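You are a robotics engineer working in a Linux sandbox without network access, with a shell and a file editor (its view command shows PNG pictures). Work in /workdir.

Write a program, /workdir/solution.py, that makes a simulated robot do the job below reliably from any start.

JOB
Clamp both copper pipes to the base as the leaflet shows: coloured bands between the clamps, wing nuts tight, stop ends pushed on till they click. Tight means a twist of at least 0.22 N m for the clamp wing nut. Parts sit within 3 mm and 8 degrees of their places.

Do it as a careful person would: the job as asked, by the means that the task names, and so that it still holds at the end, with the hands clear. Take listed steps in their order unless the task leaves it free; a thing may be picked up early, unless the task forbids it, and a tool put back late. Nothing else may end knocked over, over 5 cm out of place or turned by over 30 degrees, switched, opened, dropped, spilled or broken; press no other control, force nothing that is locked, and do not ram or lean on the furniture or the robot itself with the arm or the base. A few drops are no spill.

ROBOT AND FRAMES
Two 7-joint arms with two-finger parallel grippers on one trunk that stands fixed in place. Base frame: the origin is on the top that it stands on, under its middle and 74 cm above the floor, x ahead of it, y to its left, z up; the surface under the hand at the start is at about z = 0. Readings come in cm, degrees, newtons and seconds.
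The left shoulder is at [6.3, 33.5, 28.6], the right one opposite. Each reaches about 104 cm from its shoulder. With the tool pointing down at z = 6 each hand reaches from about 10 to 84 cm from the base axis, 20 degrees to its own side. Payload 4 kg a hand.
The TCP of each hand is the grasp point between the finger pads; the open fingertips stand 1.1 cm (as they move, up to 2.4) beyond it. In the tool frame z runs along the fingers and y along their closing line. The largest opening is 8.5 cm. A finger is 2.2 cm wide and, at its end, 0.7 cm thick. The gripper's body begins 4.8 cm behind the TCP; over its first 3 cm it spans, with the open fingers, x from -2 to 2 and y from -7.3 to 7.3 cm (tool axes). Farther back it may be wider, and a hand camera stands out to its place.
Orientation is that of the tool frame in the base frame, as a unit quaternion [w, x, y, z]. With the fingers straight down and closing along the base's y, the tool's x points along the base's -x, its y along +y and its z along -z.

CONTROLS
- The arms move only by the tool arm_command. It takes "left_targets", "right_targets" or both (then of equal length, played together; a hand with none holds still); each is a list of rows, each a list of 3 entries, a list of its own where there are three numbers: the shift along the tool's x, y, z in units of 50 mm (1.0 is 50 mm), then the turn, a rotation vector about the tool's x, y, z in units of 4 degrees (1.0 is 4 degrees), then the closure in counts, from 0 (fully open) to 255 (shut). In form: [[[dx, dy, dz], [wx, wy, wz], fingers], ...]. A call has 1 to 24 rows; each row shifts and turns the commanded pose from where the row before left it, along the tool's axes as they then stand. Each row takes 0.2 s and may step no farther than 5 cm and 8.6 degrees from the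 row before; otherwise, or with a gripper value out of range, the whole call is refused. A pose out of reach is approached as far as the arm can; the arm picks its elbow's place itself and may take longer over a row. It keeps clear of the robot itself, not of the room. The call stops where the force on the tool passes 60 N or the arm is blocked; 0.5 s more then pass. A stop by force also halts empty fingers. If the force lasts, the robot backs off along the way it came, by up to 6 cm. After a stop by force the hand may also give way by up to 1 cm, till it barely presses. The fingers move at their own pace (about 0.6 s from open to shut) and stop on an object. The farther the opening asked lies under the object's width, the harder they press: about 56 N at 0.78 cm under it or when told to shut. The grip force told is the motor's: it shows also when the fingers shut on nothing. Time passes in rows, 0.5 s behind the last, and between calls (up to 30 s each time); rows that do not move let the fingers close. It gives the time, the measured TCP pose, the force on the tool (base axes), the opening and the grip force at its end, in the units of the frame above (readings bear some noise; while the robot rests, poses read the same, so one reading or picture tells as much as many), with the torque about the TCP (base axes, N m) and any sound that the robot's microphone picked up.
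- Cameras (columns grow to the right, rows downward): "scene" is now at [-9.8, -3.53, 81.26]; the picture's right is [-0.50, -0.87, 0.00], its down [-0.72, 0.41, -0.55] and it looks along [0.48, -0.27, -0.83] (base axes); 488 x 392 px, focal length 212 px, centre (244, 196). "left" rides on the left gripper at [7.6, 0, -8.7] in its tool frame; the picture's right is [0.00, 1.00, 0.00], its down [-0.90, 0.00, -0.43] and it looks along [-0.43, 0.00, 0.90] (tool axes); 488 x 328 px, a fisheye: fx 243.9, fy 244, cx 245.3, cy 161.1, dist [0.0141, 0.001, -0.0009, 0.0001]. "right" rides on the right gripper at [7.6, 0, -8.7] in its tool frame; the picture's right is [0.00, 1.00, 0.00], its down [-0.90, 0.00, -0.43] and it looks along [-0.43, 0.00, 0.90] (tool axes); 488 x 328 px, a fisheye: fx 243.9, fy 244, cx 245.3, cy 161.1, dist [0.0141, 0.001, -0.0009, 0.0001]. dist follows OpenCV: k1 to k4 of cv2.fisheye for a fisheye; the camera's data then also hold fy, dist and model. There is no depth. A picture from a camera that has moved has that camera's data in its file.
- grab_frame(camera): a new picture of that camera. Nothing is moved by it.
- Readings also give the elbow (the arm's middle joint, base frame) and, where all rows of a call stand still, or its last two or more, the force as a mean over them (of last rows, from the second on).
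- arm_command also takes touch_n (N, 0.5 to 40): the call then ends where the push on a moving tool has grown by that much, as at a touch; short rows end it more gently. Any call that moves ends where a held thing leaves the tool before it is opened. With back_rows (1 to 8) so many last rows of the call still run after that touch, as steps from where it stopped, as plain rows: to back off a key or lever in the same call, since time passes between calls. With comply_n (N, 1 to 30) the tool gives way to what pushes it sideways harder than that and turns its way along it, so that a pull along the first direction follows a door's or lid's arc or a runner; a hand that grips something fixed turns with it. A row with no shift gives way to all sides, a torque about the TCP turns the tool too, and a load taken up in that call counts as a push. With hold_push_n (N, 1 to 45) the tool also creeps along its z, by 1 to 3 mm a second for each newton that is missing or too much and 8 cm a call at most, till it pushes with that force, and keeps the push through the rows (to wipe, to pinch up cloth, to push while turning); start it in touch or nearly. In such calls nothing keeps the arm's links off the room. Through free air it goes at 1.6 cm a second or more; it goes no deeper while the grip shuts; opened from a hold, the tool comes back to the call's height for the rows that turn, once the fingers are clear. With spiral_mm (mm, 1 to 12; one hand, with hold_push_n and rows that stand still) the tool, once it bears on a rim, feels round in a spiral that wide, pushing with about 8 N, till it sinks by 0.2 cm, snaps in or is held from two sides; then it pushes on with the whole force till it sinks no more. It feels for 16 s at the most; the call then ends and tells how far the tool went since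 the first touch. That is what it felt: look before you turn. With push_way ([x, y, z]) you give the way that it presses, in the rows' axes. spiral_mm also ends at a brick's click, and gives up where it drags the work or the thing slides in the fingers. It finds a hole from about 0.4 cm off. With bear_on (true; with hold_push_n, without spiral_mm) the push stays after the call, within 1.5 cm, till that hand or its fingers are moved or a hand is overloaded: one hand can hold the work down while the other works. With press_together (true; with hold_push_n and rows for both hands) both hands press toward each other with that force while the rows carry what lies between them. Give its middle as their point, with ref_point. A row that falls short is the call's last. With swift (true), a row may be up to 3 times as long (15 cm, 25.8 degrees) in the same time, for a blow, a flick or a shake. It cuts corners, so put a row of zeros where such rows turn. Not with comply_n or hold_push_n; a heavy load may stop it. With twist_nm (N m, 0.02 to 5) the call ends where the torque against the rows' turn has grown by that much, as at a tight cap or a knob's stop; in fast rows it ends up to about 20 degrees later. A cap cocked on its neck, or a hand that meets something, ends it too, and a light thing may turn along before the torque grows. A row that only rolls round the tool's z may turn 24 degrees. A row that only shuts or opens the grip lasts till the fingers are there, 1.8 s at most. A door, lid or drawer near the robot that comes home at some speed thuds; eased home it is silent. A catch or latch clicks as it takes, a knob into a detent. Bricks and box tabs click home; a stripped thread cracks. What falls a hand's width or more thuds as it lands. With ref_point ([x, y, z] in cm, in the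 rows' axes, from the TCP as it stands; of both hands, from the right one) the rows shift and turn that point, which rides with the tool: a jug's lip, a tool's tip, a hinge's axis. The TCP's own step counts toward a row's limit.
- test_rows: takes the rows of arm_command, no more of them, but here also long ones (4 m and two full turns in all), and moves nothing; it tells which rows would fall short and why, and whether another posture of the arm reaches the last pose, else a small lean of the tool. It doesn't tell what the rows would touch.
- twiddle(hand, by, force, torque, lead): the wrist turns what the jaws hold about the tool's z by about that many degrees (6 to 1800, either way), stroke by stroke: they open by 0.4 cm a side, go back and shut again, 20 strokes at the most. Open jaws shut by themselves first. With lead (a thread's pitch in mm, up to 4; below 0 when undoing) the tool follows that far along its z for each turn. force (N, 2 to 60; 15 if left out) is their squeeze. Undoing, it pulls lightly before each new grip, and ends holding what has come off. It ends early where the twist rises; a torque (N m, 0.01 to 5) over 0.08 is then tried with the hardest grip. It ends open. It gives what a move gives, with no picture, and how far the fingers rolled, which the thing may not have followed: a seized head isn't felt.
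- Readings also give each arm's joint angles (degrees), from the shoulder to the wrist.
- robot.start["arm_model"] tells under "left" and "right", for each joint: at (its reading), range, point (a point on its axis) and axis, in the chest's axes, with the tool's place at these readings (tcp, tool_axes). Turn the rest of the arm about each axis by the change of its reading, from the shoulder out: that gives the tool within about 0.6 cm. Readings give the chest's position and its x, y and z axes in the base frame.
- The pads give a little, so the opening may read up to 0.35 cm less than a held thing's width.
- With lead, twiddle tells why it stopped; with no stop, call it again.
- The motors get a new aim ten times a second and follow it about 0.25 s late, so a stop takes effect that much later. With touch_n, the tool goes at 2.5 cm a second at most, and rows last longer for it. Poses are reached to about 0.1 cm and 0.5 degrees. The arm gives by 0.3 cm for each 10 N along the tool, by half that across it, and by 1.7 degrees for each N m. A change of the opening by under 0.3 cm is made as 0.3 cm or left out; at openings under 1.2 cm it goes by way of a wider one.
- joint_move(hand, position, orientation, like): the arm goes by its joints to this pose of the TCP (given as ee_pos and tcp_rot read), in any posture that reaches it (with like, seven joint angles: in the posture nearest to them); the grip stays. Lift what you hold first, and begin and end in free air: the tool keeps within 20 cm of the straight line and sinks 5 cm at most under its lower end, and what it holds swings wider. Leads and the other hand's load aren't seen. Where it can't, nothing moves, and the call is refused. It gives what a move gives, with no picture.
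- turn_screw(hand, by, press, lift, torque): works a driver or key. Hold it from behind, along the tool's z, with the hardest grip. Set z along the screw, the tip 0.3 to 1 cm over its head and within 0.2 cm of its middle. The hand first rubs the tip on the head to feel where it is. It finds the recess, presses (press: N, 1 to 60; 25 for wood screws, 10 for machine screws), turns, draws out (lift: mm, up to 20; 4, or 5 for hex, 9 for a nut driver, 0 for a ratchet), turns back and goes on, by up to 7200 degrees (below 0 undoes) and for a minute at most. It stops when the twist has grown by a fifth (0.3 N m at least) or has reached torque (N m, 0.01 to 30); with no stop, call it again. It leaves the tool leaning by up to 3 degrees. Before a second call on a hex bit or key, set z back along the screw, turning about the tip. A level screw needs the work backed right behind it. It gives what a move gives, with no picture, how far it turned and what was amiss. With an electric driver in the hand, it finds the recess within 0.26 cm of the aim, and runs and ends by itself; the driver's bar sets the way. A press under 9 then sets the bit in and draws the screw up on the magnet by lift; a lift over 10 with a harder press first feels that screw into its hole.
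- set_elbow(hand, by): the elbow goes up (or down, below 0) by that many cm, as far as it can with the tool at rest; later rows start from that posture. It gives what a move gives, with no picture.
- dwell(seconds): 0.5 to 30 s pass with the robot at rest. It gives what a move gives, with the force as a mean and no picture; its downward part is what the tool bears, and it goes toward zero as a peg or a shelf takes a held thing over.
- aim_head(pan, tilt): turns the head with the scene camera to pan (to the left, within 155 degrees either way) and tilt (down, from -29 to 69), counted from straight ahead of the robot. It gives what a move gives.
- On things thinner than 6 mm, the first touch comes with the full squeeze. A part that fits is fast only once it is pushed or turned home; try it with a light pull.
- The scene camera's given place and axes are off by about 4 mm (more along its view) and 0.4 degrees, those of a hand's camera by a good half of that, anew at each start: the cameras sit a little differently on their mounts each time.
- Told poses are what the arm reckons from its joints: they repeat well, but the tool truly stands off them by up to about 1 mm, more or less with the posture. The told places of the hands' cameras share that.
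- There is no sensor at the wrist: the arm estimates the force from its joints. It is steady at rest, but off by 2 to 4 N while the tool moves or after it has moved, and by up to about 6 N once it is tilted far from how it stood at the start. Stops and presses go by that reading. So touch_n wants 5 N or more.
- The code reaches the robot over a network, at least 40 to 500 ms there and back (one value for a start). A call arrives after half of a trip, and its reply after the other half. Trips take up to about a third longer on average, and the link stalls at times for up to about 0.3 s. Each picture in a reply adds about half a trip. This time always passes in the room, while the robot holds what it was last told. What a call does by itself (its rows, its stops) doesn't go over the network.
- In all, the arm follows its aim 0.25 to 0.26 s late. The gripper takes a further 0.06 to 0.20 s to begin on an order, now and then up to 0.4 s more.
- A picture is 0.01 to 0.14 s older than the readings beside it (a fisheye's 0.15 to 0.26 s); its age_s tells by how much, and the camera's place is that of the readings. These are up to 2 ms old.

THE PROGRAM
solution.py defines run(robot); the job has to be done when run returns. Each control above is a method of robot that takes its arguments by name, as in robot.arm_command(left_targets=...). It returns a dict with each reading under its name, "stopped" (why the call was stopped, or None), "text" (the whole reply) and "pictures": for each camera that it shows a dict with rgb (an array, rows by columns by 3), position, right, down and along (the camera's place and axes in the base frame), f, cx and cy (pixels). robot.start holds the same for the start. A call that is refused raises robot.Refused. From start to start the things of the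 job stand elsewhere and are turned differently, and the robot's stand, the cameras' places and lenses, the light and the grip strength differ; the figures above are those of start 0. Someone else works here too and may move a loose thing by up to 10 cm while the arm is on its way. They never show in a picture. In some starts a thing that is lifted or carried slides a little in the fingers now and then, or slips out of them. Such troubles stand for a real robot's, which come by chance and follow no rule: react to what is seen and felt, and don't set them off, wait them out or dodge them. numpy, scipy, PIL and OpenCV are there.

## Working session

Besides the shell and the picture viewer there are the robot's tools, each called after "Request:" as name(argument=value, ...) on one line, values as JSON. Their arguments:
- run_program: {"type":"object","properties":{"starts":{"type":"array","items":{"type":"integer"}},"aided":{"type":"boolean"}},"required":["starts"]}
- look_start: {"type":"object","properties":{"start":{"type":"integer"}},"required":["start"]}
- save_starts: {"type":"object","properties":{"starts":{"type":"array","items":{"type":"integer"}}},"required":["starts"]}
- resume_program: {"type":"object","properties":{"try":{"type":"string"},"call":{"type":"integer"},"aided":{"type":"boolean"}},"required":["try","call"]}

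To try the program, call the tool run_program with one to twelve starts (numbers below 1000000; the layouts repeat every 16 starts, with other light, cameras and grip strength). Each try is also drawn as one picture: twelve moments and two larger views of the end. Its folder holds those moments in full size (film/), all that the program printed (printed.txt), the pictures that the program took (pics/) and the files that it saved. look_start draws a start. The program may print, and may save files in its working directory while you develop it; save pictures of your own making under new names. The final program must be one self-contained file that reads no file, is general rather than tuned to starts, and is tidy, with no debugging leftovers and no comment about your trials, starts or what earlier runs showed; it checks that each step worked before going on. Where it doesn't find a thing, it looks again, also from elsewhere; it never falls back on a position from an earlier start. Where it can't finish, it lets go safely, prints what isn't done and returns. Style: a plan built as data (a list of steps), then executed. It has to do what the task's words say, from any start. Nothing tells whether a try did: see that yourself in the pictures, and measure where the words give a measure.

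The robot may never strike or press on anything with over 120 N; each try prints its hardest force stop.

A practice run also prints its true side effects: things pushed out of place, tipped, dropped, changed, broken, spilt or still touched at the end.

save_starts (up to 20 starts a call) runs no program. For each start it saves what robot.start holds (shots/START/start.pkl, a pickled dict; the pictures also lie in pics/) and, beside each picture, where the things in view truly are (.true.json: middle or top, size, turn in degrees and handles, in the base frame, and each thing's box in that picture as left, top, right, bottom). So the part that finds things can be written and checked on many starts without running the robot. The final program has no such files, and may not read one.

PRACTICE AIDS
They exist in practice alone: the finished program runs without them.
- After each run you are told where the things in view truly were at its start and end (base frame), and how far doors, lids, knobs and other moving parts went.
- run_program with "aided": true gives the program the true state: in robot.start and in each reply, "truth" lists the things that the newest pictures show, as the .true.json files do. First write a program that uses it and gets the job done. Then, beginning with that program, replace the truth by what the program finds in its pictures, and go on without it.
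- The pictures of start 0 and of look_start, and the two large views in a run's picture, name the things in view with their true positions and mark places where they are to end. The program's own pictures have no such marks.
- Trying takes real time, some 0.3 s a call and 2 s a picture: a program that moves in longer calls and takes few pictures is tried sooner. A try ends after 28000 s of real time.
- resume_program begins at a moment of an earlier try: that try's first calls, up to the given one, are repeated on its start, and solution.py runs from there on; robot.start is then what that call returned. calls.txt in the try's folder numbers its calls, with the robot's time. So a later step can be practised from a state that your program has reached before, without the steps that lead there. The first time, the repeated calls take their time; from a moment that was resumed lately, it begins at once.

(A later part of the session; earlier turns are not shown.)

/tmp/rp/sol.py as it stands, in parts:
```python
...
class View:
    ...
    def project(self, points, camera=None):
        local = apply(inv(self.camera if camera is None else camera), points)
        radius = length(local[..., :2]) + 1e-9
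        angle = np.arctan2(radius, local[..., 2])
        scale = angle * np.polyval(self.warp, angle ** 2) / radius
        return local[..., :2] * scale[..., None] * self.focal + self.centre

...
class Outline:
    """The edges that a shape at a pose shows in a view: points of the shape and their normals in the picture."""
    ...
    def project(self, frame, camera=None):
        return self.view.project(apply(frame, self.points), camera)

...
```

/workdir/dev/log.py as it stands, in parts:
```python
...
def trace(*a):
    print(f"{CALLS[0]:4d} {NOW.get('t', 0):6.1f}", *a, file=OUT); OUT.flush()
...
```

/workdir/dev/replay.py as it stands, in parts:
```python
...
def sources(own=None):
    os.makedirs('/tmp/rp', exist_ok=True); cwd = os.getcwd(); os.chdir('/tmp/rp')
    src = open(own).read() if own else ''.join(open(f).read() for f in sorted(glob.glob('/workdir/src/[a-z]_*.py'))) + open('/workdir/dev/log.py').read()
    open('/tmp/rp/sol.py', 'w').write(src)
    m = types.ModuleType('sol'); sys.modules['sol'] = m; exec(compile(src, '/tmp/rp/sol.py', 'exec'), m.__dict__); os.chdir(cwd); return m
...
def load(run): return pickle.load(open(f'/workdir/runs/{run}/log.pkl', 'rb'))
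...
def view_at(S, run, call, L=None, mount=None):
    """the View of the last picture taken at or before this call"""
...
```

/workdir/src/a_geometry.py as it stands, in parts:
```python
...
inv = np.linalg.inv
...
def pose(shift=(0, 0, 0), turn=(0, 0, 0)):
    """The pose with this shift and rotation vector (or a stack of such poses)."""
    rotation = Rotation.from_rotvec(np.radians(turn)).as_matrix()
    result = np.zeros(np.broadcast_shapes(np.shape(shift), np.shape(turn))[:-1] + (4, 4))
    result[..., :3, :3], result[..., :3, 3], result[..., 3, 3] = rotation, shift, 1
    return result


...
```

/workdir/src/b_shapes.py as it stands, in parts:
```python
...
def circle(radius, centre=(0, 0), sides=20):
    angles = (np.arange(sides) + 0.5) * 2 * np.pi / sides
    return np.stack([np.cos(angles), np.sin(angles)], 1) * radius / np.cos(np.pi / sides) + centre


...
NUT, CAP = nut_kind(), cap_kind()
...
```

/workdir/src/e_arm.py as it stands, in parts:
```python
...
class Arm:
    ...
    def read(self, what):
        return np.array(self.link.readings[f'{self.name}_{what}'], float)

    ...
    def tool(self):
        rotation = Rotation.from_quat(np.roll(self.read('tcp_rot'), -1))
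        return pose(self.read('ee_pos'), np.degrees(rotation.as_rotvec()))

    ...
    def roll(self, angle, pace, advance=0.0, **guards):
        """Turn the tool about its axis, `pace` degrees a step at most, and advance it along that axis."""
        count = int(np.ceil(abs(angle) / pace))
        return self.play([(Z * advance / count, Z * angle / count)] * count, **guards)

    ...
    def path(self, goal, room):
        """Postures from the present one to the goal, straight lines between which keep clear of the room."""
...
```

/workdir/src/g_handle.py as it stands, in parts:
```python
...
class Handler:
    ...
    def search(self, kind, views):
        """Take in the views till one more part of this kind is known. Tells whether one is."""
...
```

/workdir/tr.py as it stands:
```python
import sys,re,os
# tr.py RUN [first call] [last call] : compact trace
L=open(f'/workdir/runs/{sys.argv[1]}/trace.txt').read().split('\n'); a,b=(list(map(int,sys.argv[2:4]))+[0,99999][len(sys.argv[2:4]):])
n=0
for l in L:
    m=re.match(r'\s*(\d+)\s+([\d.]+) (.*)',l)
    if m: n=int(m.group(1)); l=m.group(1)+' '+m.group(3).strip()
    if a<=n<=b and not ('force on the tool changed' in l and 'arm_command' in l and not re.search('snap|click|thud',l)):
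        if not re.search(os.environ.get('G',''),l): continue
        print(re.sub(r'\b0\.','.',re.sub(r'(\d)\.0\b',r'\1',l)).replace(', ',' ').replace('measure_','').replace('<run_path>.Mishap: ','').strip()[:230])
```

```bash
cd /workdir; cat src/c_view.py src/d_find.py; cat dev/replay.py; cat pic.py
```

```text
# ---------------------------------------------------------------- pictures and model fitting

def sample(image, pixels):
    flat = pixels.reshape(-1, pixels.shape[-2], 2).astype(np.float32)
    values = cv2.remap(image, flat[..., 0], flat[..., 1], cv2.INTER_CUBIC)
    return values.reshape(pixels.shape[:-1] + image.shape[2:])


class View:
    """A picture of a hand's fisheye camera. `mount` corrects the camera's told pose."""

    def __init__(self, picture, tool, opening, mount):
        self.rgb = picture['rgb'].astype(np.float32)
        self.size = np.array(self.rgb.shape[1::-1])
        self.focal = np.array([picture['f'], picture['fy']])
        self.centre = np.array([picture['cx'], picture['cy']])
        self.warp = [*picture['dist'][::-1], 1]
        axes = np.transpose([picture['right'], picture['down'], picture['along']])
        self.told = pose(picture['position'], turn_of(axes))
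        self.camera = self.told @ mount
        self.tool = tool
        self.gripper = (gripper_shape(opening), tool)

    def project(self, points, camera=None):
        local = apply(inv(self.camera if camera is None else camera), points)
        radius = length(local[..., :2]) + 1e-9
        angle = np.arctan2(radius, local[..., 2])
        scale = angle * np.polyval(self.warp, angle ** 2) / radius
        return local[..., :2] * scale[..., None] * self.focal + self.centre

    def rays(self, pixels):
        flat = (pixels - self.centre) / self.focal
        radius = angle = length(flat) + 1e-9
        for _ in range(3):
            angle = radius / np.polyval(self.warp, angle ** 2)
        local = np.concatenate([flat * (np.sin(angle) / radius)[..., None], np.cos(angle)[..., None]], -1)
        return local @ self.camera[:3, :3].T

    def on_level(self, pixels, height):
        """Where the pixels' rays meet a level plane."""
        rays, eye = self.rays(pixels), self.camera[:3, 3]
        return eye + rays * ((height - eye[2]) / np.minimum(rays[..., 2], -1e-3))[..., None]

    def inside(self, pixels, border=4):
        """Whether the pixels lie in the picture and short of its black corners."""
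        in_frame = ((pixels >= border) & (pixels < self.size - border)).all(-1)
        return in_frame & (length((pixels - self.centre) / self.focal) < 1.04)

    def cast(self, rays, things):
        """Nearness, face and index of the first of the things (shape, pose) that each ray meets."""
        hits = [shape.cast(inv(frame)[:3] @ self.camera[:, 3], rays @ frame[:3, :3]) for shape, frame in things]
        nearness, faces = (np.array(values) for values in zip(*hits))
        first, rows = nearness.argmax(0), np.arange(len(rays))
        return nearness[first, rows], faces[first, rows], first

    def window(self, pixels, count, margin=3):
        """A grid of at most about `count` pixels over the given ones, and its spacing."""
        low = np.clip(pixels.min(0) - margin, 0, self.size - 3)
        high = np.clip(pixels.max(0) + margin, low + 2, self.size - 1)
        step = max(0.7, np.sqrt(np.prod(high - low) / count))
        return np.stack(np.meshgrid(*(np.arange(a, b, step) for a, b in zip(low, high))), -1), step


class Outline:
    """The edges that a shape at a pose shows in a view: points of the shape and their normals in the picture."""

    def __init__(self, view, shape, frame, others=()):
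        self.view = view
        things = [(shape, frame), view.gripper, *others]

        def probe(pixels):
            nearness, faces, first = view.cast(view.rays(pixels), things)
            return nearness, np.where(first == 0, faces, -1)

        window, step = view.window(view.project(apply(frame, shape.corners)), 9000)
        labels = probe(window.reshape(-1, 2))[1].reshape(window.shape[:2])
        across, down = labels[:, :-1] != labels[:, 1:], labels[:-1] != labels[1:]
        ends = np.array([np.vstack([window[:, :-1][across], window[:-1][down]]),
                         np.vstack([window[:, 1:][across], window[1:][down]])])
        first = np.r_[labels[:, :-1][across], labels[:-1][down]]
        rows = np.arange(len(first))
        for _ in range(5):
            middle = ends.mean(0)
            ends[(probe(middle)[1] != first).astype(int), rows] = middle
        nearness, labels = (values.reshape(2, -1) for values in probe(ends.reshape(-1, 2)))
        front = nearness.argmax(0)
        pixels = ends.mean(0)
        keep = (labels[front, rows] > 0) & view.inside(pixels)
        pixels, nearness, labels = pixels[keep], nearness.max(0)[keep], np.sort(labels, 0)[:, keep]

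        # An edge's direction is that in which its neighbours between the same two faces lie.
        near = cKDTree(np.c_[pixels, labels.T * 100]).query_ball_point(np.c_[pixels, labels.T * 100], 2.6 * step)
        places = pixels @ (1, 1j)
        spokes = [(places[group] - place) ** 2 for group, place in zip(near, places)]
        heading = np.array([spoke.sum() / (np.abs(spoke).sum() + 1e-9) for spoke in spokes])
        keep = np.flatnonzero(np.abs(heading) > 0.8)
        stride = 1 + len(keep) // 400
        keep = keep[np.argsort(places[keep])][::stride]
        self.spacing = step * stride
        angle = np.angle(heading[keep]) / 2
        self.normals = np.stack([-np.sin(angle), np.cos(angle)], 1)
        self.points = apply(inv(frame), view.camera[:3, 3] + view.rays(pixels[keep]) / nearness[keep, None])

    def project(self, frame, camera=None):
        return self.view.project(apply(frame, self.points), camera)

    def contrast(self, pixels, image, width=0.6):
        return length(sample(image, pixels + width * self.normals) - sample(image, pixels - width * self.normals))

    def strength(self, frames, blur=1.0):
        """How much edge the picture shows along the outline, for each of a stack of poses."""
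        contrast = self.contrast(self.project(frames), cv2.GaussianBlur(self.view.rgb, (0, 0), blur), blur)
        return (contrast ** 2 / (contrast ** 2 + 25 ** 2)).mean(-1)

    def seek(self, pixels, reach):
        """The picture's edges within reach of the pixels along the normals, and which were found."""
        offsets = np.arange(-reach - 0.25, reach + 0.3, 0.25)
        lines = pixels + offsets[:, None, None] * self.normals
        along = self.normals[:, ::-1] * (1, -1)
        contrast = sum(self.contrast(lines + side * along, self.view.rgb) for side in (-0.8, 0, 0.8)) / 3
        before, at, after = contrast[:-2], contrast[1:-1], contrast[2:]
        merit = at * (at >= before) * (at > after) * np.exp(-0.5 * (offsets[1:-1, None] / reach) ** 2)
        best = merit.argmax(0), np.arange(len(pixels))
        bend = np.minimum(before[best] - 2 * at[best] + after[best], -1e-6)
        shift = offsets[1:-1][best[0]] + np.clip(0.125 * (before[best] - after[best]) / bend, -0.25, 0.25)
        return pixels + shift[:, None] * self.normals, merit[best] > 7

    def support(self, frame):
        """The share of the outline that has an edge of the picture right on it."""
        return self.seek(self.project(frame), 1.0)[1].sum() / max(len(self.points), 1)


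def nudged(frame, change, axes=np.eye(4)):
    """The pose after a shift and a turn about its own origin, both given in `axes`."""
    change = np.asarray(change, float)
    origin = pose(frame[:3, 3], turn_of(axes))
    return origin @ pose(change[..., :3], change[..., 3:6]) @ inv(origin) @ frame


def fit(outlines, frame, spread, axes=np.eye(4), reaches=(3, 2, 1.5)):
    """Lay outlines onto their pictures' edges.

    Returns the change of the pose (see nudged) and of the cameras' mount, six numbers each;
    `spread` tells how large each may be expected to be.
    """
    spread = np.r_[spread, np.zeros(12 - len(spread))]
    free = np.flatnonzero(spread)
    change = np.zeros(12)

    def project(values):
        mount = pose(values[6:9], values[9:])
        return [outline.project(nudged(frame, values, axes), outline.view.camera @ mount) for outline in outlines]

    normals = np.vstack([outline.normals for outline in outlines])
    for reach in reaches:
        pixels = project(change)
        edges, found = map(np.concatenate, zip(*[o.seek(p, reach) for o, p in zip(outlines, pixels)]))
        pixels = np.vstack(pixels)
        slopes = np.array([((np.vstack(project(change + 0.01 * np.eye(12)[i])) - pixels) * normals).sum(1) * 100
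                           for i in free]).T
        miss, step = ((edges - pixels) * normals).sum(1), np.zeros(len(free))
        for _ in range(8):
            weights = found / (1 + ((miss - slopes @ step) / (0.25 * reach)) ** 2)
            matrix = (slopes.T * weights) @ slopes + np.diag(spread[free] ** -2.0)
            step = np.linalg.solve(matrix, (slopes.T * weights) @ miss - change[free] / spread[free] ** 2)
        change[free] += step
    return change


# ---------------------------------------------------------------- finding parts

def tones_of(rgb):
    """Each pixel's tone, judged against the wood around it."""
    red, green, blue = np.moveaxis(cv2.GaussianBlur(rgb, (0, 0), 0.6) + 4, -1, 0)
    traits = np.stack([(red - blue) / (red + blue), (red - green) / (red + green), np.log(red + green)], -1)
    wood = ((traits > (0.12, 0.01, 5)) & (traits < (0.45, 0.16, 7))).all(-1)
    wood &= traits[..., 0] >= np.percentile(traits[wood, 0], 85) if wood.any() else False
    for _ in range(3):
        usual = np.median(traits[wood], 0) if wood.any() else np.zeros(3)
        wood = (np.abs(traits - usual) < (0.08, 0.04, 0.4)).all(-1)
    weighted = cv2.blur(np.dstack([traits * wood[..., None], wood]).astype(np.float32), (55, 55))
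    local = (weighted[..., :3] + 0.02 * usual) / (weighted[..., 3:] + 0.02)
    warmer, redder, lighter = np.moveaxis(traits - local, -1, 0)
    glare = (red > 250) & (traits[..., 0] > 0.4 * usual[0])
    tones = np.full(red.shape, WOOD, np.uint8)
    tones[(warmer + 0.17 * np.minimum(lighter, 0) < -0.09) & ~glare] = GREY
    tones[(redder > 0.08) & (warmer > 0.08)] = COPPER
    tones[(warmer > 0.2) & (redder < 0.07)] = BRASS
    tones[(lighter < -1.2) & (tones != COPPER)] = DARK
    tones[(green > 1.15 * red) & (green > 1.12 * blue)] = GREEN
    tones[(blue > 1.5 * red) & (blue > 1.15 * green)] = BLUE
    tones[(red > 1.9 * green) & (green < 1.4 * blue)] = RED
    return tones


def tone_credit():
    """What a pixel counts, by the tone expected (row) and the tone seen (column)."""
    credit = 0.5 + 0.5 * np.eye(8)
    credit[DARK] = credit[:, DARK] = credit[RED, COPPER] = 1
    credit[RED, (GREY, BLUE, DARK)] = credit[BLUE, (GREY, RED, COPPER, DARK)] = -0.5
    credit[WOOD] = credit[:, WOOD] = 0
    return credit


CREDIT = tone_credit()


def grown(mask, pixels):
    size = 2 * int(round(pixels)) + 1
    return cv2.dilate(mask.astype(np.uint8), cv2.getStructuringElement(cv2.MORPH_ELLIPSE, (size, size))) > 0


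class Finder:
    """Recognises parts that lie on the table in a view. `known` things (shape, pose) are masked out."""

    def __init__(self, view, known=()):
        self.view, self.known = view, list(known)
        self.tones = tones_of(view.rgb)
        rows, columns = np.indices(self.tones.shape)
        self.pixels = np.stack([columns, rows], -1).astype(float)
        coarse = self.pixels[1::3, 1::3]
        hidden = view.cast(view.rays(coarse.reshape(-1, 2)), [view.gripper, *known])[1].reshape(coarse.shape[:2]) > 0
        hidden = cv2.resize(hidden.astype(np.uint8), tuple(view.size), interpolation=cv2.INTER_NEAREST)
        self.seen = view.inside(self.pixels, 1) & ~grown(hidden, 2)

    def blobs(self, tone):
        """Patches of a tone: their mask, place and area on the table."""
        mask = self.tones == tone
        if tone == GREY:
            mask = (mask | (self.tones == DARK)) & ~grown((self.tones == GREEN) | (self.tones == BLUE), 2)
        mask &= self.seen
        labels, _ = ndimage.label(ndimage.binary_fill_holes(grown(mask, 1)), np.ones((3, 3)))
        for label in np.flatnonzero(np.bincount(labels[mask], minlength=1) > 20):
            blob = ndimage.binary_fill_holes((labels == label) & mask)
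            middle = self.pixels[blob].mean(0)
            place, right, below = self.view.on_level(middle + [(0, 0), (1, 0), (0, 1)], 1.0)
            yield blob, place, blob.sum() * length(np.cross(right - place, below - place))

    def parts(self, kinds, near, within):
        """The parts of these kinds that lie within a distance of a place."""
        found = []
        for tone in {kind.tone for kind in kinds}:
            for blob, place, area in self.blobs(tone):
                if length(place[:2] - near[:2]) < within:
                    steepness = unit(self.view.camera[:3, 3] - place)[2]
                    guesses = [guess for kind in kinds if kind.tone == tone and kind.area[0] < area < kind.area[1] / steepness
                               for guess in self.guesses(kind, blob)]
                    found += self.best(guesses, blob)
        return found

    def overlap(self, kind, frame, blob, pixels):
        """How well the silhouette covers the blob (0 to 1), the share of it in sight and the pixels of its own tone."""
        tones = self.view.cast(self.view.rays(pixels), [(kind.shape, frame)])[1] % 8
        at = tuple(np.round(pixels[:, ::-1]).astype(int).T)
        seen, shown = self.seen[at], tones != WOOD
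        match = CREDIT[tones, self.tones[at]][seen].sum() / max((seen & (shown | blob[at])).sum(), 1)
        return match, seen[shown].sum() / max(shown.sum(), 1), pixels[seen & (tones == kind.tone)]

    def guesses(self, kind, blob):
        """For each way to lie and each heading: the part laid over the blob."""
        view, middle = self.view, self.pixels[blob].mean(0)
        ground = view.on_level(self.pixels[blob], 1.0)[:, :2]
        axis = np.linalg.eigh(np.cov(ground.T))[1][:, 1]
        step = 90 if kind.shape.high[:2].max() > 8 else 15
        headings = np.degrees(np.arctan2(axis[1], axis[0])) + np.arange(0, 360, step)
        for rest, heading in itertools.product(kind.rests, headings):
            level = apply(rest, kind.shape.corners)[:, 2].mean()
            frame = pose(view.on_level(middle, level) * (1, 1, 0), Z * heading) @ rest
            for _ in range(2):
                corners = np.vstack([view.project(apply(frame, kind.shape.corners)), self.pixels[blob][::7]])
                match, _, own = self.overlap(kind, frame, blob, view.window(corners, 90 * step / 2)[0].reshape(-1, 2))
                if len(own):
                    frame = pose(view.on_level(middle, level) - view.on_level(own.mean(0), level)) @ frame
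            yield Part(kind, frame, match)

    def best(self, guesses, blob):
        """Fit the likeliest guesses to the edges; returns a list of the best, or an empty one."""
        tried, rated = [], []
        guesses = sorted(guesses, key=lambda guess: -guess.score)
        for guess in guesses:
            if guess.score < max(0.35, guesses[0].score - 0.15) or len(tried) == 8:
                break
            if any(other.kind is guess.kind and apart(other.pose, guess.pose @ symmetry)[1] < 25
                   and abs(other.centre[2] - guess.centre[2]) < 0.3 for other in tried for symmetry in guess.kind.symmetries):
                continue
            tried.append(guess)
            rated.append(self.rate(guess, blob))
        merit, part = max(rated, key=lambda pair: pair[0], default=(0, None))
        return [part] if merit > 0 else []

    def rate(self, guess, blob):
        view, shape, frame = self.view, guess.kind.shape, guess.pose
        for reaches in ((3, 2), (1.5, 1.5)):
            outline = Outline(view, shape, frame, self.known)
            if len(outline.points) < 12:
                return 0, guess
            frame = nudged(frame, fit([outline], frame, (0.3, 0.3, 0.02, 0.2, 0.2, 6), reaches=reaches), np.eye(4))
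        corners = np.vstack([view.project(apply(frame, shape.corners)), self.pixels[blob][::7]])
        pixels = view.window(corners, 5000, 6)[0].reshape(-1, 2)
        match, in_sight, _ = self.overlap(guess.kind, frame, blob, pixels)
        at = tuple(np.round(pixels[:, ::-1]).astype(int).T)
        wood = (self.tones[at] == WOOD)[self.seen[at]].mean()
        if match < 0.38 or in_sight < 0.6 or wood < 0.2:
            return 0, guess
        edges = (outline.strength(frame, 0.6) - 0.3) * len(outline.points) * outline.spacing / np.sqrt(blob.sum())
        score = in_sight * (match + outline.support(frame)) / 2
        return match + 0.06 * edges, Part(guess.kind, socket_checked(view, frame) if guess.kind is CAP else frame, score)


def socket_checked(view, frame):
    """A stop end's pose, turned round if the end in sight proves to be the other one."""
    eye = apply(inv(frame), view.camera[None, :3, 3])[0]
    end, across = np.sign(eye[0]), np.linspace(-1.2, 1.2, 25)
    if unit(eye - 1.42 * end * X)[0] * end < 0.2:
        return frame
    spots = grid([1.42 * end], across, across)
    spots = spots[length(spots[:, 1:] * (1, 1.35)) < 1.21]
    light = np.log(np.maximum(sample(view.rgb, view.project(apply(frame, spots))).sum(-1), 0) + 10)
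    terms = np.c_[spots, spots[:, 2] ** 2]
    plain = np.std(light - terms @ np.linalg.lstsq(terms, light, rcond=None)[0]) < 0.06
    return frame if plain == (end > 0) else frame @ turned(z=180)


def track(view, shape, frame, ranges, spread, others=(), axes=None):
    """Find a shape near a pose by its edges. Returns its pose and the share of its outline that is borne out.

    `ranges` holds, for the three shifts and the three turns (in `axes`, else the shape's own),
    how far to search to either side and in what steps.
    """
    axes = frame if axes is None else axes
    steps = [np.arange(-round(far / step), round(far / step) + 1) * step for far, step in ranges]
    shifts = pose(grid(*steps[:3]) @ axes[:3, :3].T)
    scale = view.focal[0] / length(frame[:3, 3] - view.camera[:3, 3])
    blur = max(1.0, 0.5 * scale * max(step for far, step in ranges[:3] if far))

    def scanned(turn):
        tilted = nudged(frame, (0, 0, 0, *turn), axes)
        outline = Outline(view, shape, tilted, others)
        merit = outline.strength(shifts @ tilted, blur) if len(outline.points) >= 20 else np.zeros(1)
        return merit.max(), shifts[merit.argmax()] @ tilted

    def refined(guess):
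        for reaches in ((2 * blur + 2, blur + 1.5), (2, 1.5), (1.5, 1.5)):
            outline = Outline(view, shape, guess, others)
            if len(outline.points) < 20:
                return guess, 0.0
            guess = nudged(guess, fit([outline], guess, spread, axes, reaches), axes)
        return guess, outline.support(guess)

    scans = sorted(map(scanned, grid(*steps[3:])), key=lambda scan: -scan[0])
    results = [refined(guess) for guess in [frame] + [guess for _, guess in scans[:3]]]
    return max(results, key=lambda result: result[1] - np.dot(apart(result[0], frame), (0.01, 0.001)))
# replay a run offline with the present sources: from replay import *; S, job = replay('027_start0', step=3, until=120)
import sys, os, glob, pickle, numpy as np, cv2, types
def sources(own=None):
    os.makedirs('/tmp/rp', exist_ok=True); cwd = os.getcwd(); os.chdir('/tmp/rp')
    src = open(own).read() if own else ''.join(open(f).read() for f in sorted(glob.glob('/workdir/src/[a-z]_*.py'))) + open('/workdir/dev/log.py').read()
    open('/tmp/rp/sol.py', 'w').write(src)
    m = types.ModuleType('sol'); sys.modules['sol'] = m; exec(compile(src, '/tmp/rp/sol.py', 'exec'), m.__dict__); os.chdir(cwd); return m
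class Halt(BaseException): pass
def load(run): return pickle.load(open(f'/workdir/runs/{run}/log.pkl', 'rb'))
def pictures(run, L):
    """call index -> png"""
    files = sorted(glob.glob(f'/workdir/runs/{run}/pics/*.png'), key=lambda f: int(os.path.basename(f).split('_')[0]))
    files = [f for f in files if not os.path.basename(f).startswith('000')]
    idx = [i for i, (c, k, r) in enumerate(L['replies']) if c == 'grab_frame']
    return dict(zip(idx, files[len(files) - len(idx):]))
def reply(L, P, i):
    r = dict(L['replies'][i][2])
    if i in P: r['pictures'] = {c: dict(p, rgb=cv2.imread(P[i])[..., ::-1].copy()) for c, p in r['pictures'].items()}
    return r
def replay(run, step=None, until=None, S=None, show=True):
    S = S or sources(); L = load(run); P = pictures(run, L)
    if show: S.OUT = sys.stdout
    class Robot:
        class Refused(Exception): pass
        def __getattr__(s, name):
            def f(**k):
                i = S.CALLS[0] - 1
                if i >= len(L['replies']) or (until and i >= until): raise Halt('end')
                if L['replies'][i][0] != name: raise Halt(f'diverged at {i + 1}: {name} for {L["replies"][i][0]}')
                if isinstance(L['replies'][i][2], str): raise s.Refused(L['replies'][i][2])
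                return reply(L, P, i)
            return f
    R = Robot(); R.start = dict(L['start']); S.RESUME = L['resume']
    if step:
        S.RESUME = dict(L['states'][step], start=L['start']); S.CALLS[0] = S.RESUME['call']
        for c, k, r in L['replies'][:S.CALLS[0]]:
            if not isinstance(r, str): R.start.update(r)
    os.chdir('/tmp/rp')
    try: S.run(R)
    except Halt as h: print('halt:', h)
    finally: os.chdir('/workdir')
    return S, S.NOW.get('job')
def view_at(S, run, call, L=None, mount=None):
    """the View of the last picture taken at or before this call"""
    L = L or load(run); P = pictures(run, L); i = max(j for j in P if j < call); r = reply(L, P, i); h = L['replies'][i][1]['camera']
    R = dict(L['start'])
    for c, k, x in L['replies'][:i + 1]:
        if not isinstance(x, str): R.update(x)
    T = S.pose(R[h + '_ee_pos'], np.degrees(S.Rotation.from_quat(np.roll(R[h + '_tcp_rot'], -1)).as_rotvec()))
    if mount is None: mount = L['states'][max(L['states'])]['mounts'][h == 'right']
    return S.View(r['pictures'][h], T, R[h + '_opening'], mount)
if __name__ == '__main__':
    replay(sys.argv[1], *map(int, sys.argv[2:]))
import sys; sys.path.insert(0,'/workdir/dev')
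from replay import *
# pic.py cols scale RUN:call[:x,y,w,h] ...  -> /tmp/m.png
cols,sc=int(sys.argv[1]),float(sys.argv[2]); ims=[]; C={}
for a in sys.argv[3:]:
    a=a.split(':'); run=a[0] or run
    if run not in C: C[run]=pictures(run,load(run))
    i=max(j for j in C[run] if j<int(a[1])); im=cv2.imread(C[run][i])[::-1,::-1]
    if len(a)>2: x,y,w,h=map(int,a[2].split(',')); im=im[y:y+h,x:x+w]
    im=cv2.resize(im,None,fx=sc,fy=sc,interpolation=cv2.INTER_CUBIC if sc>1 else cv2.INTER_AREA); cv2.putText(im,f'{run[-7:]} {i+1}',(4,12),0,.4,(0,255,255),1); ims.append(im)
from ov import sheet; sheet('/tmp/m.png',ims,cols)
```

```bash
cd /workdir; ls runs; grep -l twiddle runs/*/calls.txt; for r in $(grep -l twiddle runs/*/calls.txt); do echo $r; grep -c twiddle $r; done; ls runs/029_start0; tail -5 runs/029_start0/printed.txt; ls dev
```

```text
002_start12
003_start0
004_start0
005_start0
005_start1
005_start3
005_start6
006_start0
007_start0
008_start0
009_start0
010_start0
011_start0
012_start0
013_start0
014_start0
015_start0
016_start0
017_start0
018_start0
019_start0
020_start0
021_start0
022_start0
023_start0
024_start0
025_start2
025_start4
025_start5
025_start7
025_start8
026_start13
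026_start17
026_start22
026_start3
026_start9
027_start0
028_start0
028_start2
028_start5
029_start0
runs/011_start0/calls.txt
runs/014_start0/calls.txt
runs/015_start0/calls.txt
runs/011_start0/calls.txt
2
runs/014_start0/calls.txt
1
runs/015_start0/calls.txt
3
calls.txt
film
film.png
log.pkl
pics
printed.txt
solution.py
trace.txt
push a stop end onto the red pipe: it found no way there; nothing moved
push a stop end onto the red pipe: it found no way there; nothing moved
push a stop end onto the red pipe: it found no way there; nothing moved
push a stop end onto the red pipe: it found no way there; nothing moved
dev: gave up
cal0.npy
cal2.pkl
cal4.pkl
d1.py
e1.py
e10.py
e11.py
e12.py
e13.py
e14.py
e2.py
e3.py
e4.py
e4b.py
e4c.py
e5.py
e6.py
e7.py
e8.py
e9.py
fake.py
k0.py
k1.py
k2.py
lib0.py
log.py
m0.pkl
mm.pkl
model.py
ov.py
replay.py
t1.py
t2.py
t3.py
t4.py
t5.py
t6.py
t_cal.py
t_cal2.py
t_cal3.py
t_cal4.py
t_fin.py
t_fin2.py
t_fin3.py
t_rect.py
t_rect2.py
vis0.py
```

```bash
cd /workdir; cat > dev/tq.py <<'E'
import sys; sys.path.insert(0,'/workdir/dev')
from replay import *
from scipy.spatial.transform import Rotation as R
run,hand,a,b=sys.argv[1],sys.argv[2],int(sys.argv[3]),int(sys.argv[4])
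L=load(run); last=None; dw=[]
for i,(c,k,r) in enumerate(L['replies'][a-1:b],a):
    if isinstance(r,str) or c=='grab_frame': continue
    if c=='dwell' : dw.append(r[hand+'_ft_torque'][2]); continue
    if dw: print('      dwell',np.round(np.mean(dw),2),'+-',np.round(np.std(dw),2)); dw=[]
    M=R.from_quat(np.roll(r[hand+'_tcp_rot'],-1)).as_matrix(); yaw=np.degrees(np.arctan2(M[1,0],M[0,0]))
    rows=k.get(hand+'_targets') or []
    cmd=sum(x[1][2]*4 for x in rows)
    d=0 if last is None else (last-yaw+180)%360-180; last=yaw
    print(i,c[:4],f'cmd{cmd:.0f} d{d:.1f} o{r[hand+"_opening"]} z{r[hand+"_ee_pos"][2]} Mz{r[hand+"_ft_torque"][2]} F{np.round(r[hand+"_wrist_force"]).astype(int).tolist()} J7 {r[hand+"_joint angles"][6]:.0f}', 'STOP' if r.get('stopped') else '')
E
G='STEP' python3 tr.py 029_start0
```

```text
0 STEP 10 start a wing nut on stud 1 cpu 1
54 STEP 11 tighten the wing nut on stud 1 cpu 37
238 STEP 12 start a wing nut on stud 2 cpu 39
295 STEP 13 tighten the wing nut on stud 2 cpu 70
514 STEP 14 clear the way for the stop ends cpu 71
514 STEP 15 push a stop end onto the red pipe cpu 71
562 STEP 15 push a stop end onto the red pipe cpu 84
575 STEP 15 push a stop end onto the red pipe cpu 86
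579 STEP 15 push a stop end onto the red pipe cpu 90
583 STEP 15 push a stop end onto the red pipe cpu 93
```

```bash
cd /workdir; python3 dev/tq.py 029_start0 left 150 238; echo; python3 dev/tq.py 029_start0 right 395 514; for r in 011 014 015; do grep -n twiddle runs/${r}_start0/calls.txt | cut -c1-200; grep -i -n 'twiddle\|rolled' runs/${r}_start0/printed.txt | cut -c1-420 | head -5; done
```

```text
150 arm_ cmd180 d0.0 o1.56 z7.45 Mz0.23 F[-1, -3, 1] J7 80 
151 arm_ cmd0 d0.0 o5.29 z7.55 Mz0.15 F[0, 0, 1] J7 80 
152 arm_ cmd-180 d179.7 o5.29 z7.53 Mz0.05 F[0, 1, 1] J7 -90 
      dwell 0.04 +- 0.0
159 arm_ cmd0 d0.3 o1.56 z7.53 Mz-0.01 F[0, 0, 1] J7 -89 
160 arm_ cmd179 d179.5 o1.56 z7.46 Mz0.17 F[-1, -3, 0] J7 81 
161 arm_ cmd0 d-0.4 o5.29 z7.57 Mz0.04 F[0, 0, 0] J7 80 
162 arm_ cmd-180 d-179.8 o5.29 z7.5 Mz0.15 F[0, 0, 2] J7 -90 
      dwell 0.16 +- 0.01
169 arm_ cmd0 d0.1 o1.56 z7.49 Mz0.16 F[0, 0, 2] J7 -90 
170 arm_ cmd179 d179.4 o1.56 z7.43 Mz0.18 F[0, -3, 0] J7 81 
171 arm_ cmd0 d0.1 o5.29 z7.5 Mz0.13 F[0, 0, 1] J7 81 
172 arm_ cmd-180 d179.8 o5.29 z7.52 Mz0.11 F[-1, 0, 1] J7 -90 
      dwell 0.12 +- 0.0
179 arm_ cmd0 d0.0 o1.56 z7.53 Mz0.2 F[0, 0, 1] J7 -90 
180 arm_ cmd180 d176.7 o1.6 z7.48 Mz-0.01 F[0, -1, 1] J7 79 STOP
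      dwell 0.17 +- 0.1
187 arm_ cmd7 d6.2 o1.63 z7.48 Mz0.57 F[0, 0, 1] J7 84 
      dwell 0.31 +- 0.04
194 arm_ cmd7 d7.5 o1.68 z7.48 Mz0.41 F[-1, -2, 2] J7 91 
      dwell 0.21 +- 0.06
201 arm_ cmd7 d7.0 o1.68 z7.48 Mz0.42 F[-1, -1, 0] J7 98 
      dwell 0.27 +- 0.07
208 arm_ cmd7 d6.6 o1.68 z7.48 Mz0.33 F[0, -1, 0] J7 104 
      dwell 0.09 +- 0.08
215 arm_ cmd7 d6.5 o1.68 z7.46 Mz0.48 F[0, -2, 1] J7 110 
      dwell 0.45 +- 0.08
222 arm_ cmd7 d6.9 o1.68 z7.46 Mz0.81 F[0, 0, 2] J7 116 
      dwell 0.29 +- 0.1
229 arm_ cmd7 d6.8 o1.68 z7.45 Mz1.1 F[0, 0, 0] J7 123 
      dwell 0.63 +- 0.13
236 arm_ cmd0 d1.3 o5.24 z7.44 Mz0.15 F[0, 0, 0] J7 124 
237 arm_ cmd0 d0.0 o5.24 z7.45 Mz0.15 F[0, 0, 0] J7 124 
238 arm_ cmd-0 d0.0 o5.24 z15.54 Mz0.12 F[0, 1, 0] J7 121 

395 arm_ cmd179 d0.0 o1.56 z7.52 Mz0.05 F[0, -1, 1] J7 -73 
396 arm_ cmd0 d0.0 o5.29 z7.51 Mz0.1 F[0, -1, 1] J7 -73 
397 arm_ cmd-180 d179.9 o5.29 z7.56 Mz-0.14 F[2, 0, 1] J7 90 
      dwell -0.13 +- 0.0
404 arm_ cmd0 d0.3 o1.56 z7.54 Mz-0.16 F[2, -1, 1] J7 89 
405 arm_ cmd180 d179.3 o1.56 z7.48 Mz-0.21 F[-1, 0, -1] J7 -74 
406 arm_ cmd0 d0.0 o5.29 z7.56 Mz-0.06 F[-1, 1, 1] J7 -73 
407 arm_ cmd-180 d180.0 o5.29 z7.55 Mz-0.04 F[-1, 1, 2] J7 89 
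      dwell -0.05 +- 0.0
414 arm_ cmd0 d0.1 o1.56 z7.54 Mz-0.04 F[-1, 1, 2] J7 89 
415 arm_ cmd179 d178.9 o1.56 z7.48 Mz-0.02 F[-1, 1, -2] J7 -75 
416 arm_ cmd0 d0.0 o5.24 z7.56 Mz-0.14 F[-2, 1, 1] J7 -74 
417 arm_ cmd-180 d179.8 o5.29 z7.59 Mz-0.21 F[0, 0, -1] J7 90 
      dwell -0.17 +- 0.0
424 arm_ cmd0 d0.2 o1.56 z7.57 Mz-0.16 F[1, -1, -1] J7 90 
425 arm_ cmd180 d48.5 o1.56 z7.55 Mz-0.3 F[1, 1, 0] J7 44 STOP
      dwell -0.18 +- 0.06
432 arm_ cmd7 d5.8 o1.6 z7.55 Mz0.26 F[-1, 2, 1] J7 38 
      dwell -0.09 +- 0.11
439 arm_ cmd7 d7.2 o1.6 z7.55 Mz0.22 F[0, 0, 0] J7 31 
      dwell -0.18 +- 0.08
446 arm_ cmd7 d6.9 o1.6 z7.55 Mz0.34 F[2, 0, 0] J7 25 
      dwell 0.12 +- 0.05
453 arm_ cmd7 d6.9 o1.63 z7.55 Mz0.23 F[-2, 2, 1] J7 19 
      dwell -0.02 +- 0.05
460 arm_ cmd7 d7.3 o1.68 z7.54 Mz0.19 F[-1, 0, 0] J7 12 
      dwell 0.07 +- 0.03
467 arm_ cmd7 d7.2 o1.68 z7.54 Mz0.27 F[-1, -1, 0] J7 5 
      dwell 0.11 +- 0.07
474 arm_ cmd7 d6.3 o1.68 z7.54 Mz0.23 F[-1, -2, 1] J7 -1 
      dwell 0.14 +- 0.07
481 arm_ cmd7 d7.2 o1.68 z7.54 Mz0.49 F[-1, -1, 2] J7 -7 
482 arm_ cmd0 d1.1 o5.24 z7.53 Mz-0.21 F[-1, -1, 1] J7 -8 
483 arm_ cmd-180 d179.8 o5.24 z7.57 Mz0.0 F[0, 1, 2] J7 162 
      dwell 0.01 +- 0.0
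490 arm_ cmd0 d-0.3 o1.68 z7.58 Mz0.2 F[2, 0, 1] J7 162 
491 arm_ cmd211 d14.9 o1.68 z7.58 Mz-0.34 F[-2, 1, 0] J7 148 STOP
      dwell -0.22 +- 0.09
498 arm_ cmd7 d4.6 o1.68 z7.58 Mz0.74 F[-1, -1, 0] J7 144 
      dwell 0.28 +- 0.1
505 arm_ cmd7 d7.0 o1.68 z7.58 Mz1.21 F[1, 2, 0] J7 137 
      dwell 0.57 +- 0.17
512 arm_ cmd0 d1.7 o5.24 z7.58 Mz-0.02 F[0, 2, -1] J7 135 
513 arm_ cmd0 d0.0 o5.24 z7.58 Mz0.0 F[0, 2, -1] J7 135 
514 arm_ cmd-0 d0.0 o5.24 z15.63 Mz-0.13 F[-1, 1, -2] J7 139 
108:108 179.1 s twiddle
110:110 239.4 s twiddle
17:tw l 179.1 [32.85, -11.79, 7.53] F [0.0, -0.3, -0.8] [0.14, 0.1, 0.0] o 5.68 0.0 [40, 48, -33, 88, 30, 53, 8] ['fingers rolled: 360.0', 'strokes: 4']
20:tw l 239.4 [32.89, -11.76, 7.48] F [-1.4, 0.2, 1.0] [-0.06, -0.18, 0.11] o 5.68 0.1 [46, 46, -21, 87, 18, 51, 18] ['fingers rolled: 720.0', 'strokes: 6']
255:255 434.9 s twiddle
1:tw l 434.9 [33.07, -12.12, 7.98] F [-1.0, 0.5, 0.1] [-0.16, 0.01, 0.13] o 5.68 0.2 [32, 55, -51, 86, 46, 63, 126] ['fingers rolled: 1030.0', 'strokes: 6']
255:255 434.9 s twiddle
257:257 495.4 s twiddle
259:259 550.1 s twiddle
1:tw l 434.9 [32.9, -12.03, 7.94] F [-0.9, 0.5, 0.1] [-0.12, 0.08, 0.13] o 5.68 0.2 [32, 55, -51, 86, 46, 63, 126] ['fingers rolled: 1030.0', 'strokes: 6']
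2:{'stopped': None, 't': 434.9, 'fingers rolled': 1030.0, 'strokes': 6}
6:tw l 495.4 [33.0, -12.01, 7.73] F [0.6, 0.2, 1.2] [-0.05, 0.2, 0.18] o 5.68 0.1 [30, 57, -56, 86, 51, 65, 164] ['fingers rolled: 760.0', 'strokes: 5']
7:{'stopped': None, 't': 495.4, 'fingers rolled': 760.0, 'strokes': 5}
11:tw l 550.1 [32.99, -12.05, 7.41] F [-0.3, 0.2, 0.8] [-0.26, 0.33, 0.4] o 1.68 55.3 [54, 44, -9, 88, 8, 49, -6] ['fingers rolled: 398.0', 'strokes: 4', 'stopped: the grip shut on nothing']
```

```bash
cd /workdir; python3 tr.py 029_start0 514 565 | cut -c1-170; python3 - <<'E'
import sys; sys.path.insert(0,'dev')
from replay import *
L=load('029_start0')
print([(i+1,r['right_elbow'][2],round(r['right_joint angles'][2])) for i,(c,k,r) in enumerate(L['replies']) if 300<i<514 and c=='arm_command' and abs(sum(x[1][2]*4 for x in k['right_targets']))>100])
print([i+1 for i,(c,k,r) in enumerate(L['replies']) if i>514 and c=='grab_frame'])
E
python3 pic.py 3 1 029_start0:540 :546 :556
```

```text
514 STEP 14 clear the way for the stop ends cpu 71
514 STEP 15 push a stop end onto the red pipe cpu 71
514 choose end [14.5 -6.1 1.5] up[0 0 1] .91
523 inspect left end [14.7 -5.9 1.5] up[0 0 1] .89 moved [.3 .3] TRUE [14.6 -5.9 1.5] 73 90
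530 take left lean 0 open 3.04 q[76 26 -1 110 1 44 29] final cpu 3
533 held [.2 -.17 -.21][-.4 1 .8] s0.9 at [31.42 .31 11.77] TRUE [31.3 .5 11.5] 116 90
533 fitted True [.02 .23 -.42][-1 0 -1.3] s1 TRUE [31.1 -15.8 2.6] 76 90
541 held [-.13 -.02 .08][.1 1.2 0] s0.82 at [31.61 .71 2.07] TRUE [31.4 .8 1.9] 176 90
541 fitted True [.1 .13 .22][0 0 .2] s0.96 TRUE [31.1 -15.8 2.6] 74 90
546 held [.03 0 -.02][.2 -3.2 .4] s0.82 at [31.68 .74 2.39] TRUE [31.5 .8 2.2] -95 88
546 fitted True [-.08 -.03 .07][-.2 0 -.1] s1 TRUE [31.1 -15.8 2.6] 71 90
550 held [.1 .03 -.09][.4 4.3 -.3] s0.8 at [31.63 .63 2.43] TRUE [31.5 .8 2.2] 105 92
550 fitted True [-.02 -.07 .07][-.2 0 -.1] s1 TRUE [31.1 -15.8 2.6] 69 90
555 held [-.01 -.01 -.01][-.5 -2.8 -.8] s0.76 at [31.65 .63 2.38] TRUE [31.5 .8 2.1] -86 88
555 fitted True [-.02 .05 .01][.1 0 -.1] s1 TRUE [31.1 -15.8 2.6] 68 90
555 RECOVER the stop end does not keep still in the fingers ['run' 'action' 'push_on' 'feel_in' 'line_up']
561 set_down end [21 -6 1.5] up[0 0 1] .70
562 STEP 15 push a stop end onto the red pipe cpu 84
562 choose end [17.4 -29.3 1.5] up[0 0 1] .92
564 REFUSED joint_move it found no way there; nothing moved
[(317, 62.89, -46), (325, 65.99, -6), (327, 55.41, -71), (335, 64.71, -32), (337, 48.1, -84), (345, 62.0, -50), (347, 46.92, -86), (355, 61.6, -52), (357, 45.9, -87), (365, 60.8, -56), (367, 45.29, -88), (375, 60.4, -57), (377, 44.59, -89), (385, 59.8, -59), (387, 43.9, -90), (395, 58.91, -62), (397, 43.19, -91), (405, 58.4, -63), (407, 42.21, -92), (415, 57.41, -66), (417, 41.49, -93), (425, 45.69, -87), (483, 35.3, -101), (491, 36.5, -100)]
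[523, 533, 541, 546, 550, 555]
```

View /tmp/m.png

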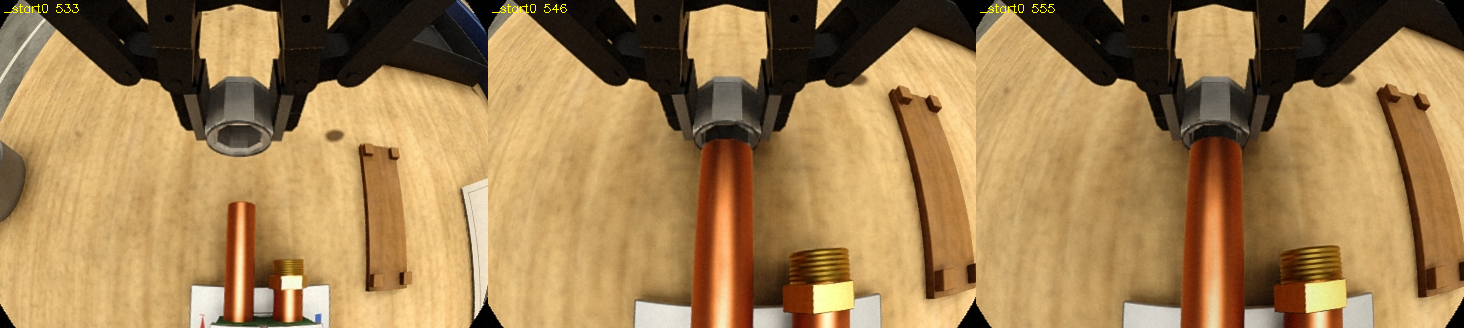

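```bash
cd /workdir; python3 - <<'E'
import re
for run in ('028_start0','028_start2','028_start5','029_start0'):
    L=open(f'runs/{run}/trace.txt').read().split('\n'); new=None
    for l in L:
        if 'STEP' in l: step=' '.join(l.split()[4:8])
        if ' take ' in l: new=l.split()[3]+' '+l.split()[5]
        if 'measure_held' in l and new:
            m=re.search(r'measure_held (\[.*?\])(\[.*?\]) s(\S+) at (\[.*?\]) TRUE (\[.*?\])',l)
            if m:
                import numpy as np
                print(run[-6:],step[:22].ljust(22),new.ljust(8),m.group(1).replace(',',''),m.group(3),np.round(np.subtract(eval(m.group(4)),eval(m.group(5))),1))
            else: print(run[-6:],step[:22].ljust(22),new.ljust(8),l.split('measure_held')[1].split('][')[0].replace(',',''))
            new=None
    print([l for l in L if 'mounts' in l][:1])
E
```

```text
start0 put a lower shell      right 15 [0.05 0.03 0.26] 0.86 [-0.  -0.   0.1]
start0 put a lower shell      left 0   [-0.09 -0.13 -0.03] 0.9 [0.1 0.  0. ]
start0 lay the red pipe       left 0   [-0.01 -0.09 -0.07] 0.95 [ 0.2 -2.2  0. ]
start0 lay the blue pipe      right 0  [-0.03 -0.04 -0.09] 0.91 [0. 2. 0.]
start0 put an upper shell     right 15 [0.06 0.01 -0.01] 0.96 [ 0.  -0.1  0.1]
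start0 put an upper shell     right 30 [-0.12 0.04 -0.04] 0.95 [0.  0.  0.1]
start0 put a cover plate      right 0  [0.11 0.05 -0.28] 1.0 [-0.1  0.   0.2]
start0 put a cover plate      left 0   [0.13 -0.08 -0.17] 0.99 [ 0.1 -0.1  0.2]
["  70  133.3   look_around base [33.13, -18.06, 0.0][0.0, 0.0, 0.0] mounts ['[-0.13, -0.16, 0.25][0.0, 0.0, 0.0]', '[-0.1, 0.13, -0.44][0.0, 0.0, 0.0]']"]
start2 put a lower shell      right 0   [-0.07 -0.01 -0.06
start2 put a lower shell      right 30  [0.04 0.08 -0.13
start2 lay the red pipe       left 0    [-0.18 -0.09 -0.01
start2 lay the blue pipe      left 0    [-0.17 0.02 0.2
start2 put an upper shell     right 0  [-0.01 -0.02 -0.05] 0.98 [-0.  -0.1  0.1]
start2 put an upper shell     left 15  [0.19 -0.03 -0.09] 0.95 [-0.1 -0.1  0. ]
start2 put a cover plate      right 0  [0.16 -0.07 -0.17] 0.97 [-0.   0.   0.1]
["  72  125.4   look_around base [28.0, 6.85, 0.0][0.0, 0.0, 0.0] mounts ['[0.01, -0.14, -0.32][0.0, 0.0, 0.0]', '[0.27, -0.03, -0.17][0.0, 0.0, 0.0]']"]
start5 put a lower shell      right 0   [-0.17 -0.01 -0.02
start5 put a lower shell      right 0   [-0.02 0.05 -0.03
start5 lay the red pipe       left 15   [0.05 0.01 -0.11
start5 lay the blue pipe      left 15   [-0.06 -0.07 -0.06
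start5 put an upper shell     left 0    [-0.21 0.03 -0.09
start5 put an upper shell     left 30  [0.17 -0.03 -0.13] 0.99 [ 0.1 -0.1  0. ]
start5 put a cover plate      left 0   [0.04 0.05 -0.18] 0.99 [ 0.1 -0.1  0.1]
start5 put a cover plate      left 30  [0.2 0.0 -0.23] 0.99 [ 0.  -0.2  0.1]
start5 put a cover plate      left 30  [0.05 -0.02 -0.1] 0.97 [ 0.  -0.2  0.1]
["  73  157.0   look_around base [33.09, 21.81, 0.0][0.0, 0.0, 0.0] mounts ['[0.07, -0.3, -0.14][0.0, 0.0, 0.0]', '[0.17, -0.15, 0.23][0.0, 0.0, 0.0]']"]
start0 start a wing nut       right 40 [0.02 0.0 -0.24] 0.88 [ 0.3 -0.9  0.6]
start0 start a wing nut       right 0  [0.08 0.02 -0.61] 0.89 [ 0.   0.1 -0.8]
start0 start a wing nut       right 40 [0.16 0.03 -0.4] 0.87 [-0.   0.7  0.6]
start0 start a wing nut       right 0  [0.04 -0.07 -0.22] 0.89 [-0.1 -0.1 -0.9]
start0 push a stop end        left 0   [0.2 -0.17 -0.21] 0.9 [ 0.1 -0.2  0.3]
[]
```

```bash
cd /workdir; cat dev/ov.py | head -30; cat > dev/t7.py <<'E'
import sys; sys.path.insert(0,'/workdir/dev')
from replay import *
S=sources(); run='029_start0'; L=load(run)
ims=[]
for call in (533,546):
    v=view_at(S,run,call,L)
    g=[g for g in S.CAP.grasps if g.final and g.penalty==0][:2]
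    for gg in g:
        H=S.inv(gg.tool)
        if H[0,0]<0: break
    print(np.round(H,2))
    H=S.pose((0,-0.12,0))@H
    o=S.Outline(v,S.CAP_SHAPE,v.tool@H); p=o.project(v.tool@H)
    c=np.round(p.mean(0)).astype(int); k=6
    im=v.rgb[c[1]-55:c[1]+55,c[0]-50:c[0]+50,::-1]; im=(255*(im/255)**.7).astype(np.uint8); im=cv2.resize(im,None,fx=k,fy=k,interpolation=cv2.INTER_CUBIC)
    for q in p: cv2.circle(im,tuple(np.round((q-c+(50,55)+.5)*k-.5).astype(int).tolist()),1,(0,0,255),-1)
    ims.append(im[::-1,::-1])
cv2.imwrite('/tmp/m.png',np.hstack(ims))
E
python3 dev/t7.py
```

```text
# overlay helpers for development
import sys, pickle, re, numpy as np, cv2
def load(*names):
    g = {}
    exec(compile(''.join(open(f'/workdir/src/{n}.py').read() for n in names), 'src', 'exec'), g)
    return g
def reading(txt, key): return eval(re.search(key + r': (.*)', txt).group(1))
def tool_of(S, txt, h):
    from scipy.spatial.transform import Rotation
    w, x, y, z = reading(txt, h + '_tcp_rot'); T = np.eye(4); T[:3, :3] = Rotation.from_quat([x, y, z, w]).as_matrix(); T[:3, 3] = reading(txt, h + '_ee_pos'); return T
def dots(rgb, uv, sc=4, box=None, col=(255, 0, 255), pad=10, label=''):
    c = (uv.min(0) + uv.max(0)) / 2
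    size = np.array(box) if box else (uv.max(0) - uv.min(0) + 2 * pad).astype(int)
    lo = (c - size / 2).astype(int)
    im = cv2.warpAffine(rgb[..., ::-1].copy(), np.array([[sc, 0, -lo[0] * sc], [0, sc, -lo[1] * sc]], float), tuple(int(a) for a in size * sc), flags=cv2.INTER_CUBIC)
    for q in (uv - lo) * sc: cv2.circle(im, (int(q[0] * 16), int(q[1] * 16)), 13, col, -1, cv2.LINE_AA, 4)
    im = im[::-1, ::-1].copy(); cv2.putText(im, label, (2, 12), 0, .42, (0, 0, 0), 3); cv2.putText(im, label, (2, 12), 0, .42, (0, 255, 255), 1)
    return im
def sheet(path, ims, cols):
    H = max(i.shape[0] for i in ims); W = max(i.shape[1] for i in ims)
    ims = [np.pad(i, ((0, H - i.shape[0]), (0, W - i.shape[1]), (0, 0))) for i in ims]
    while len(ims) % cols: ims.append(ims[0] * 0)
    cv2.imwrite(path, np.vstack([np.hstack(ims[i:i + cols]) for i in range(0, len(ims), cols)]))
[[-1.   -0.   -0.   -0.  ]
 [ 0.    1.    0.    0.  ]
 [ 0.   -0.   -1.    1.36]
 [ 0.    0.    0.    1.  ]]
[[-1.   -0.   -0.   -0.  ]
 [ 0.    1.    0.    0.  ]
 [ 0.   -0.   -1.    1.36]
 [ 0.    0.    0.    1.  ]]
```

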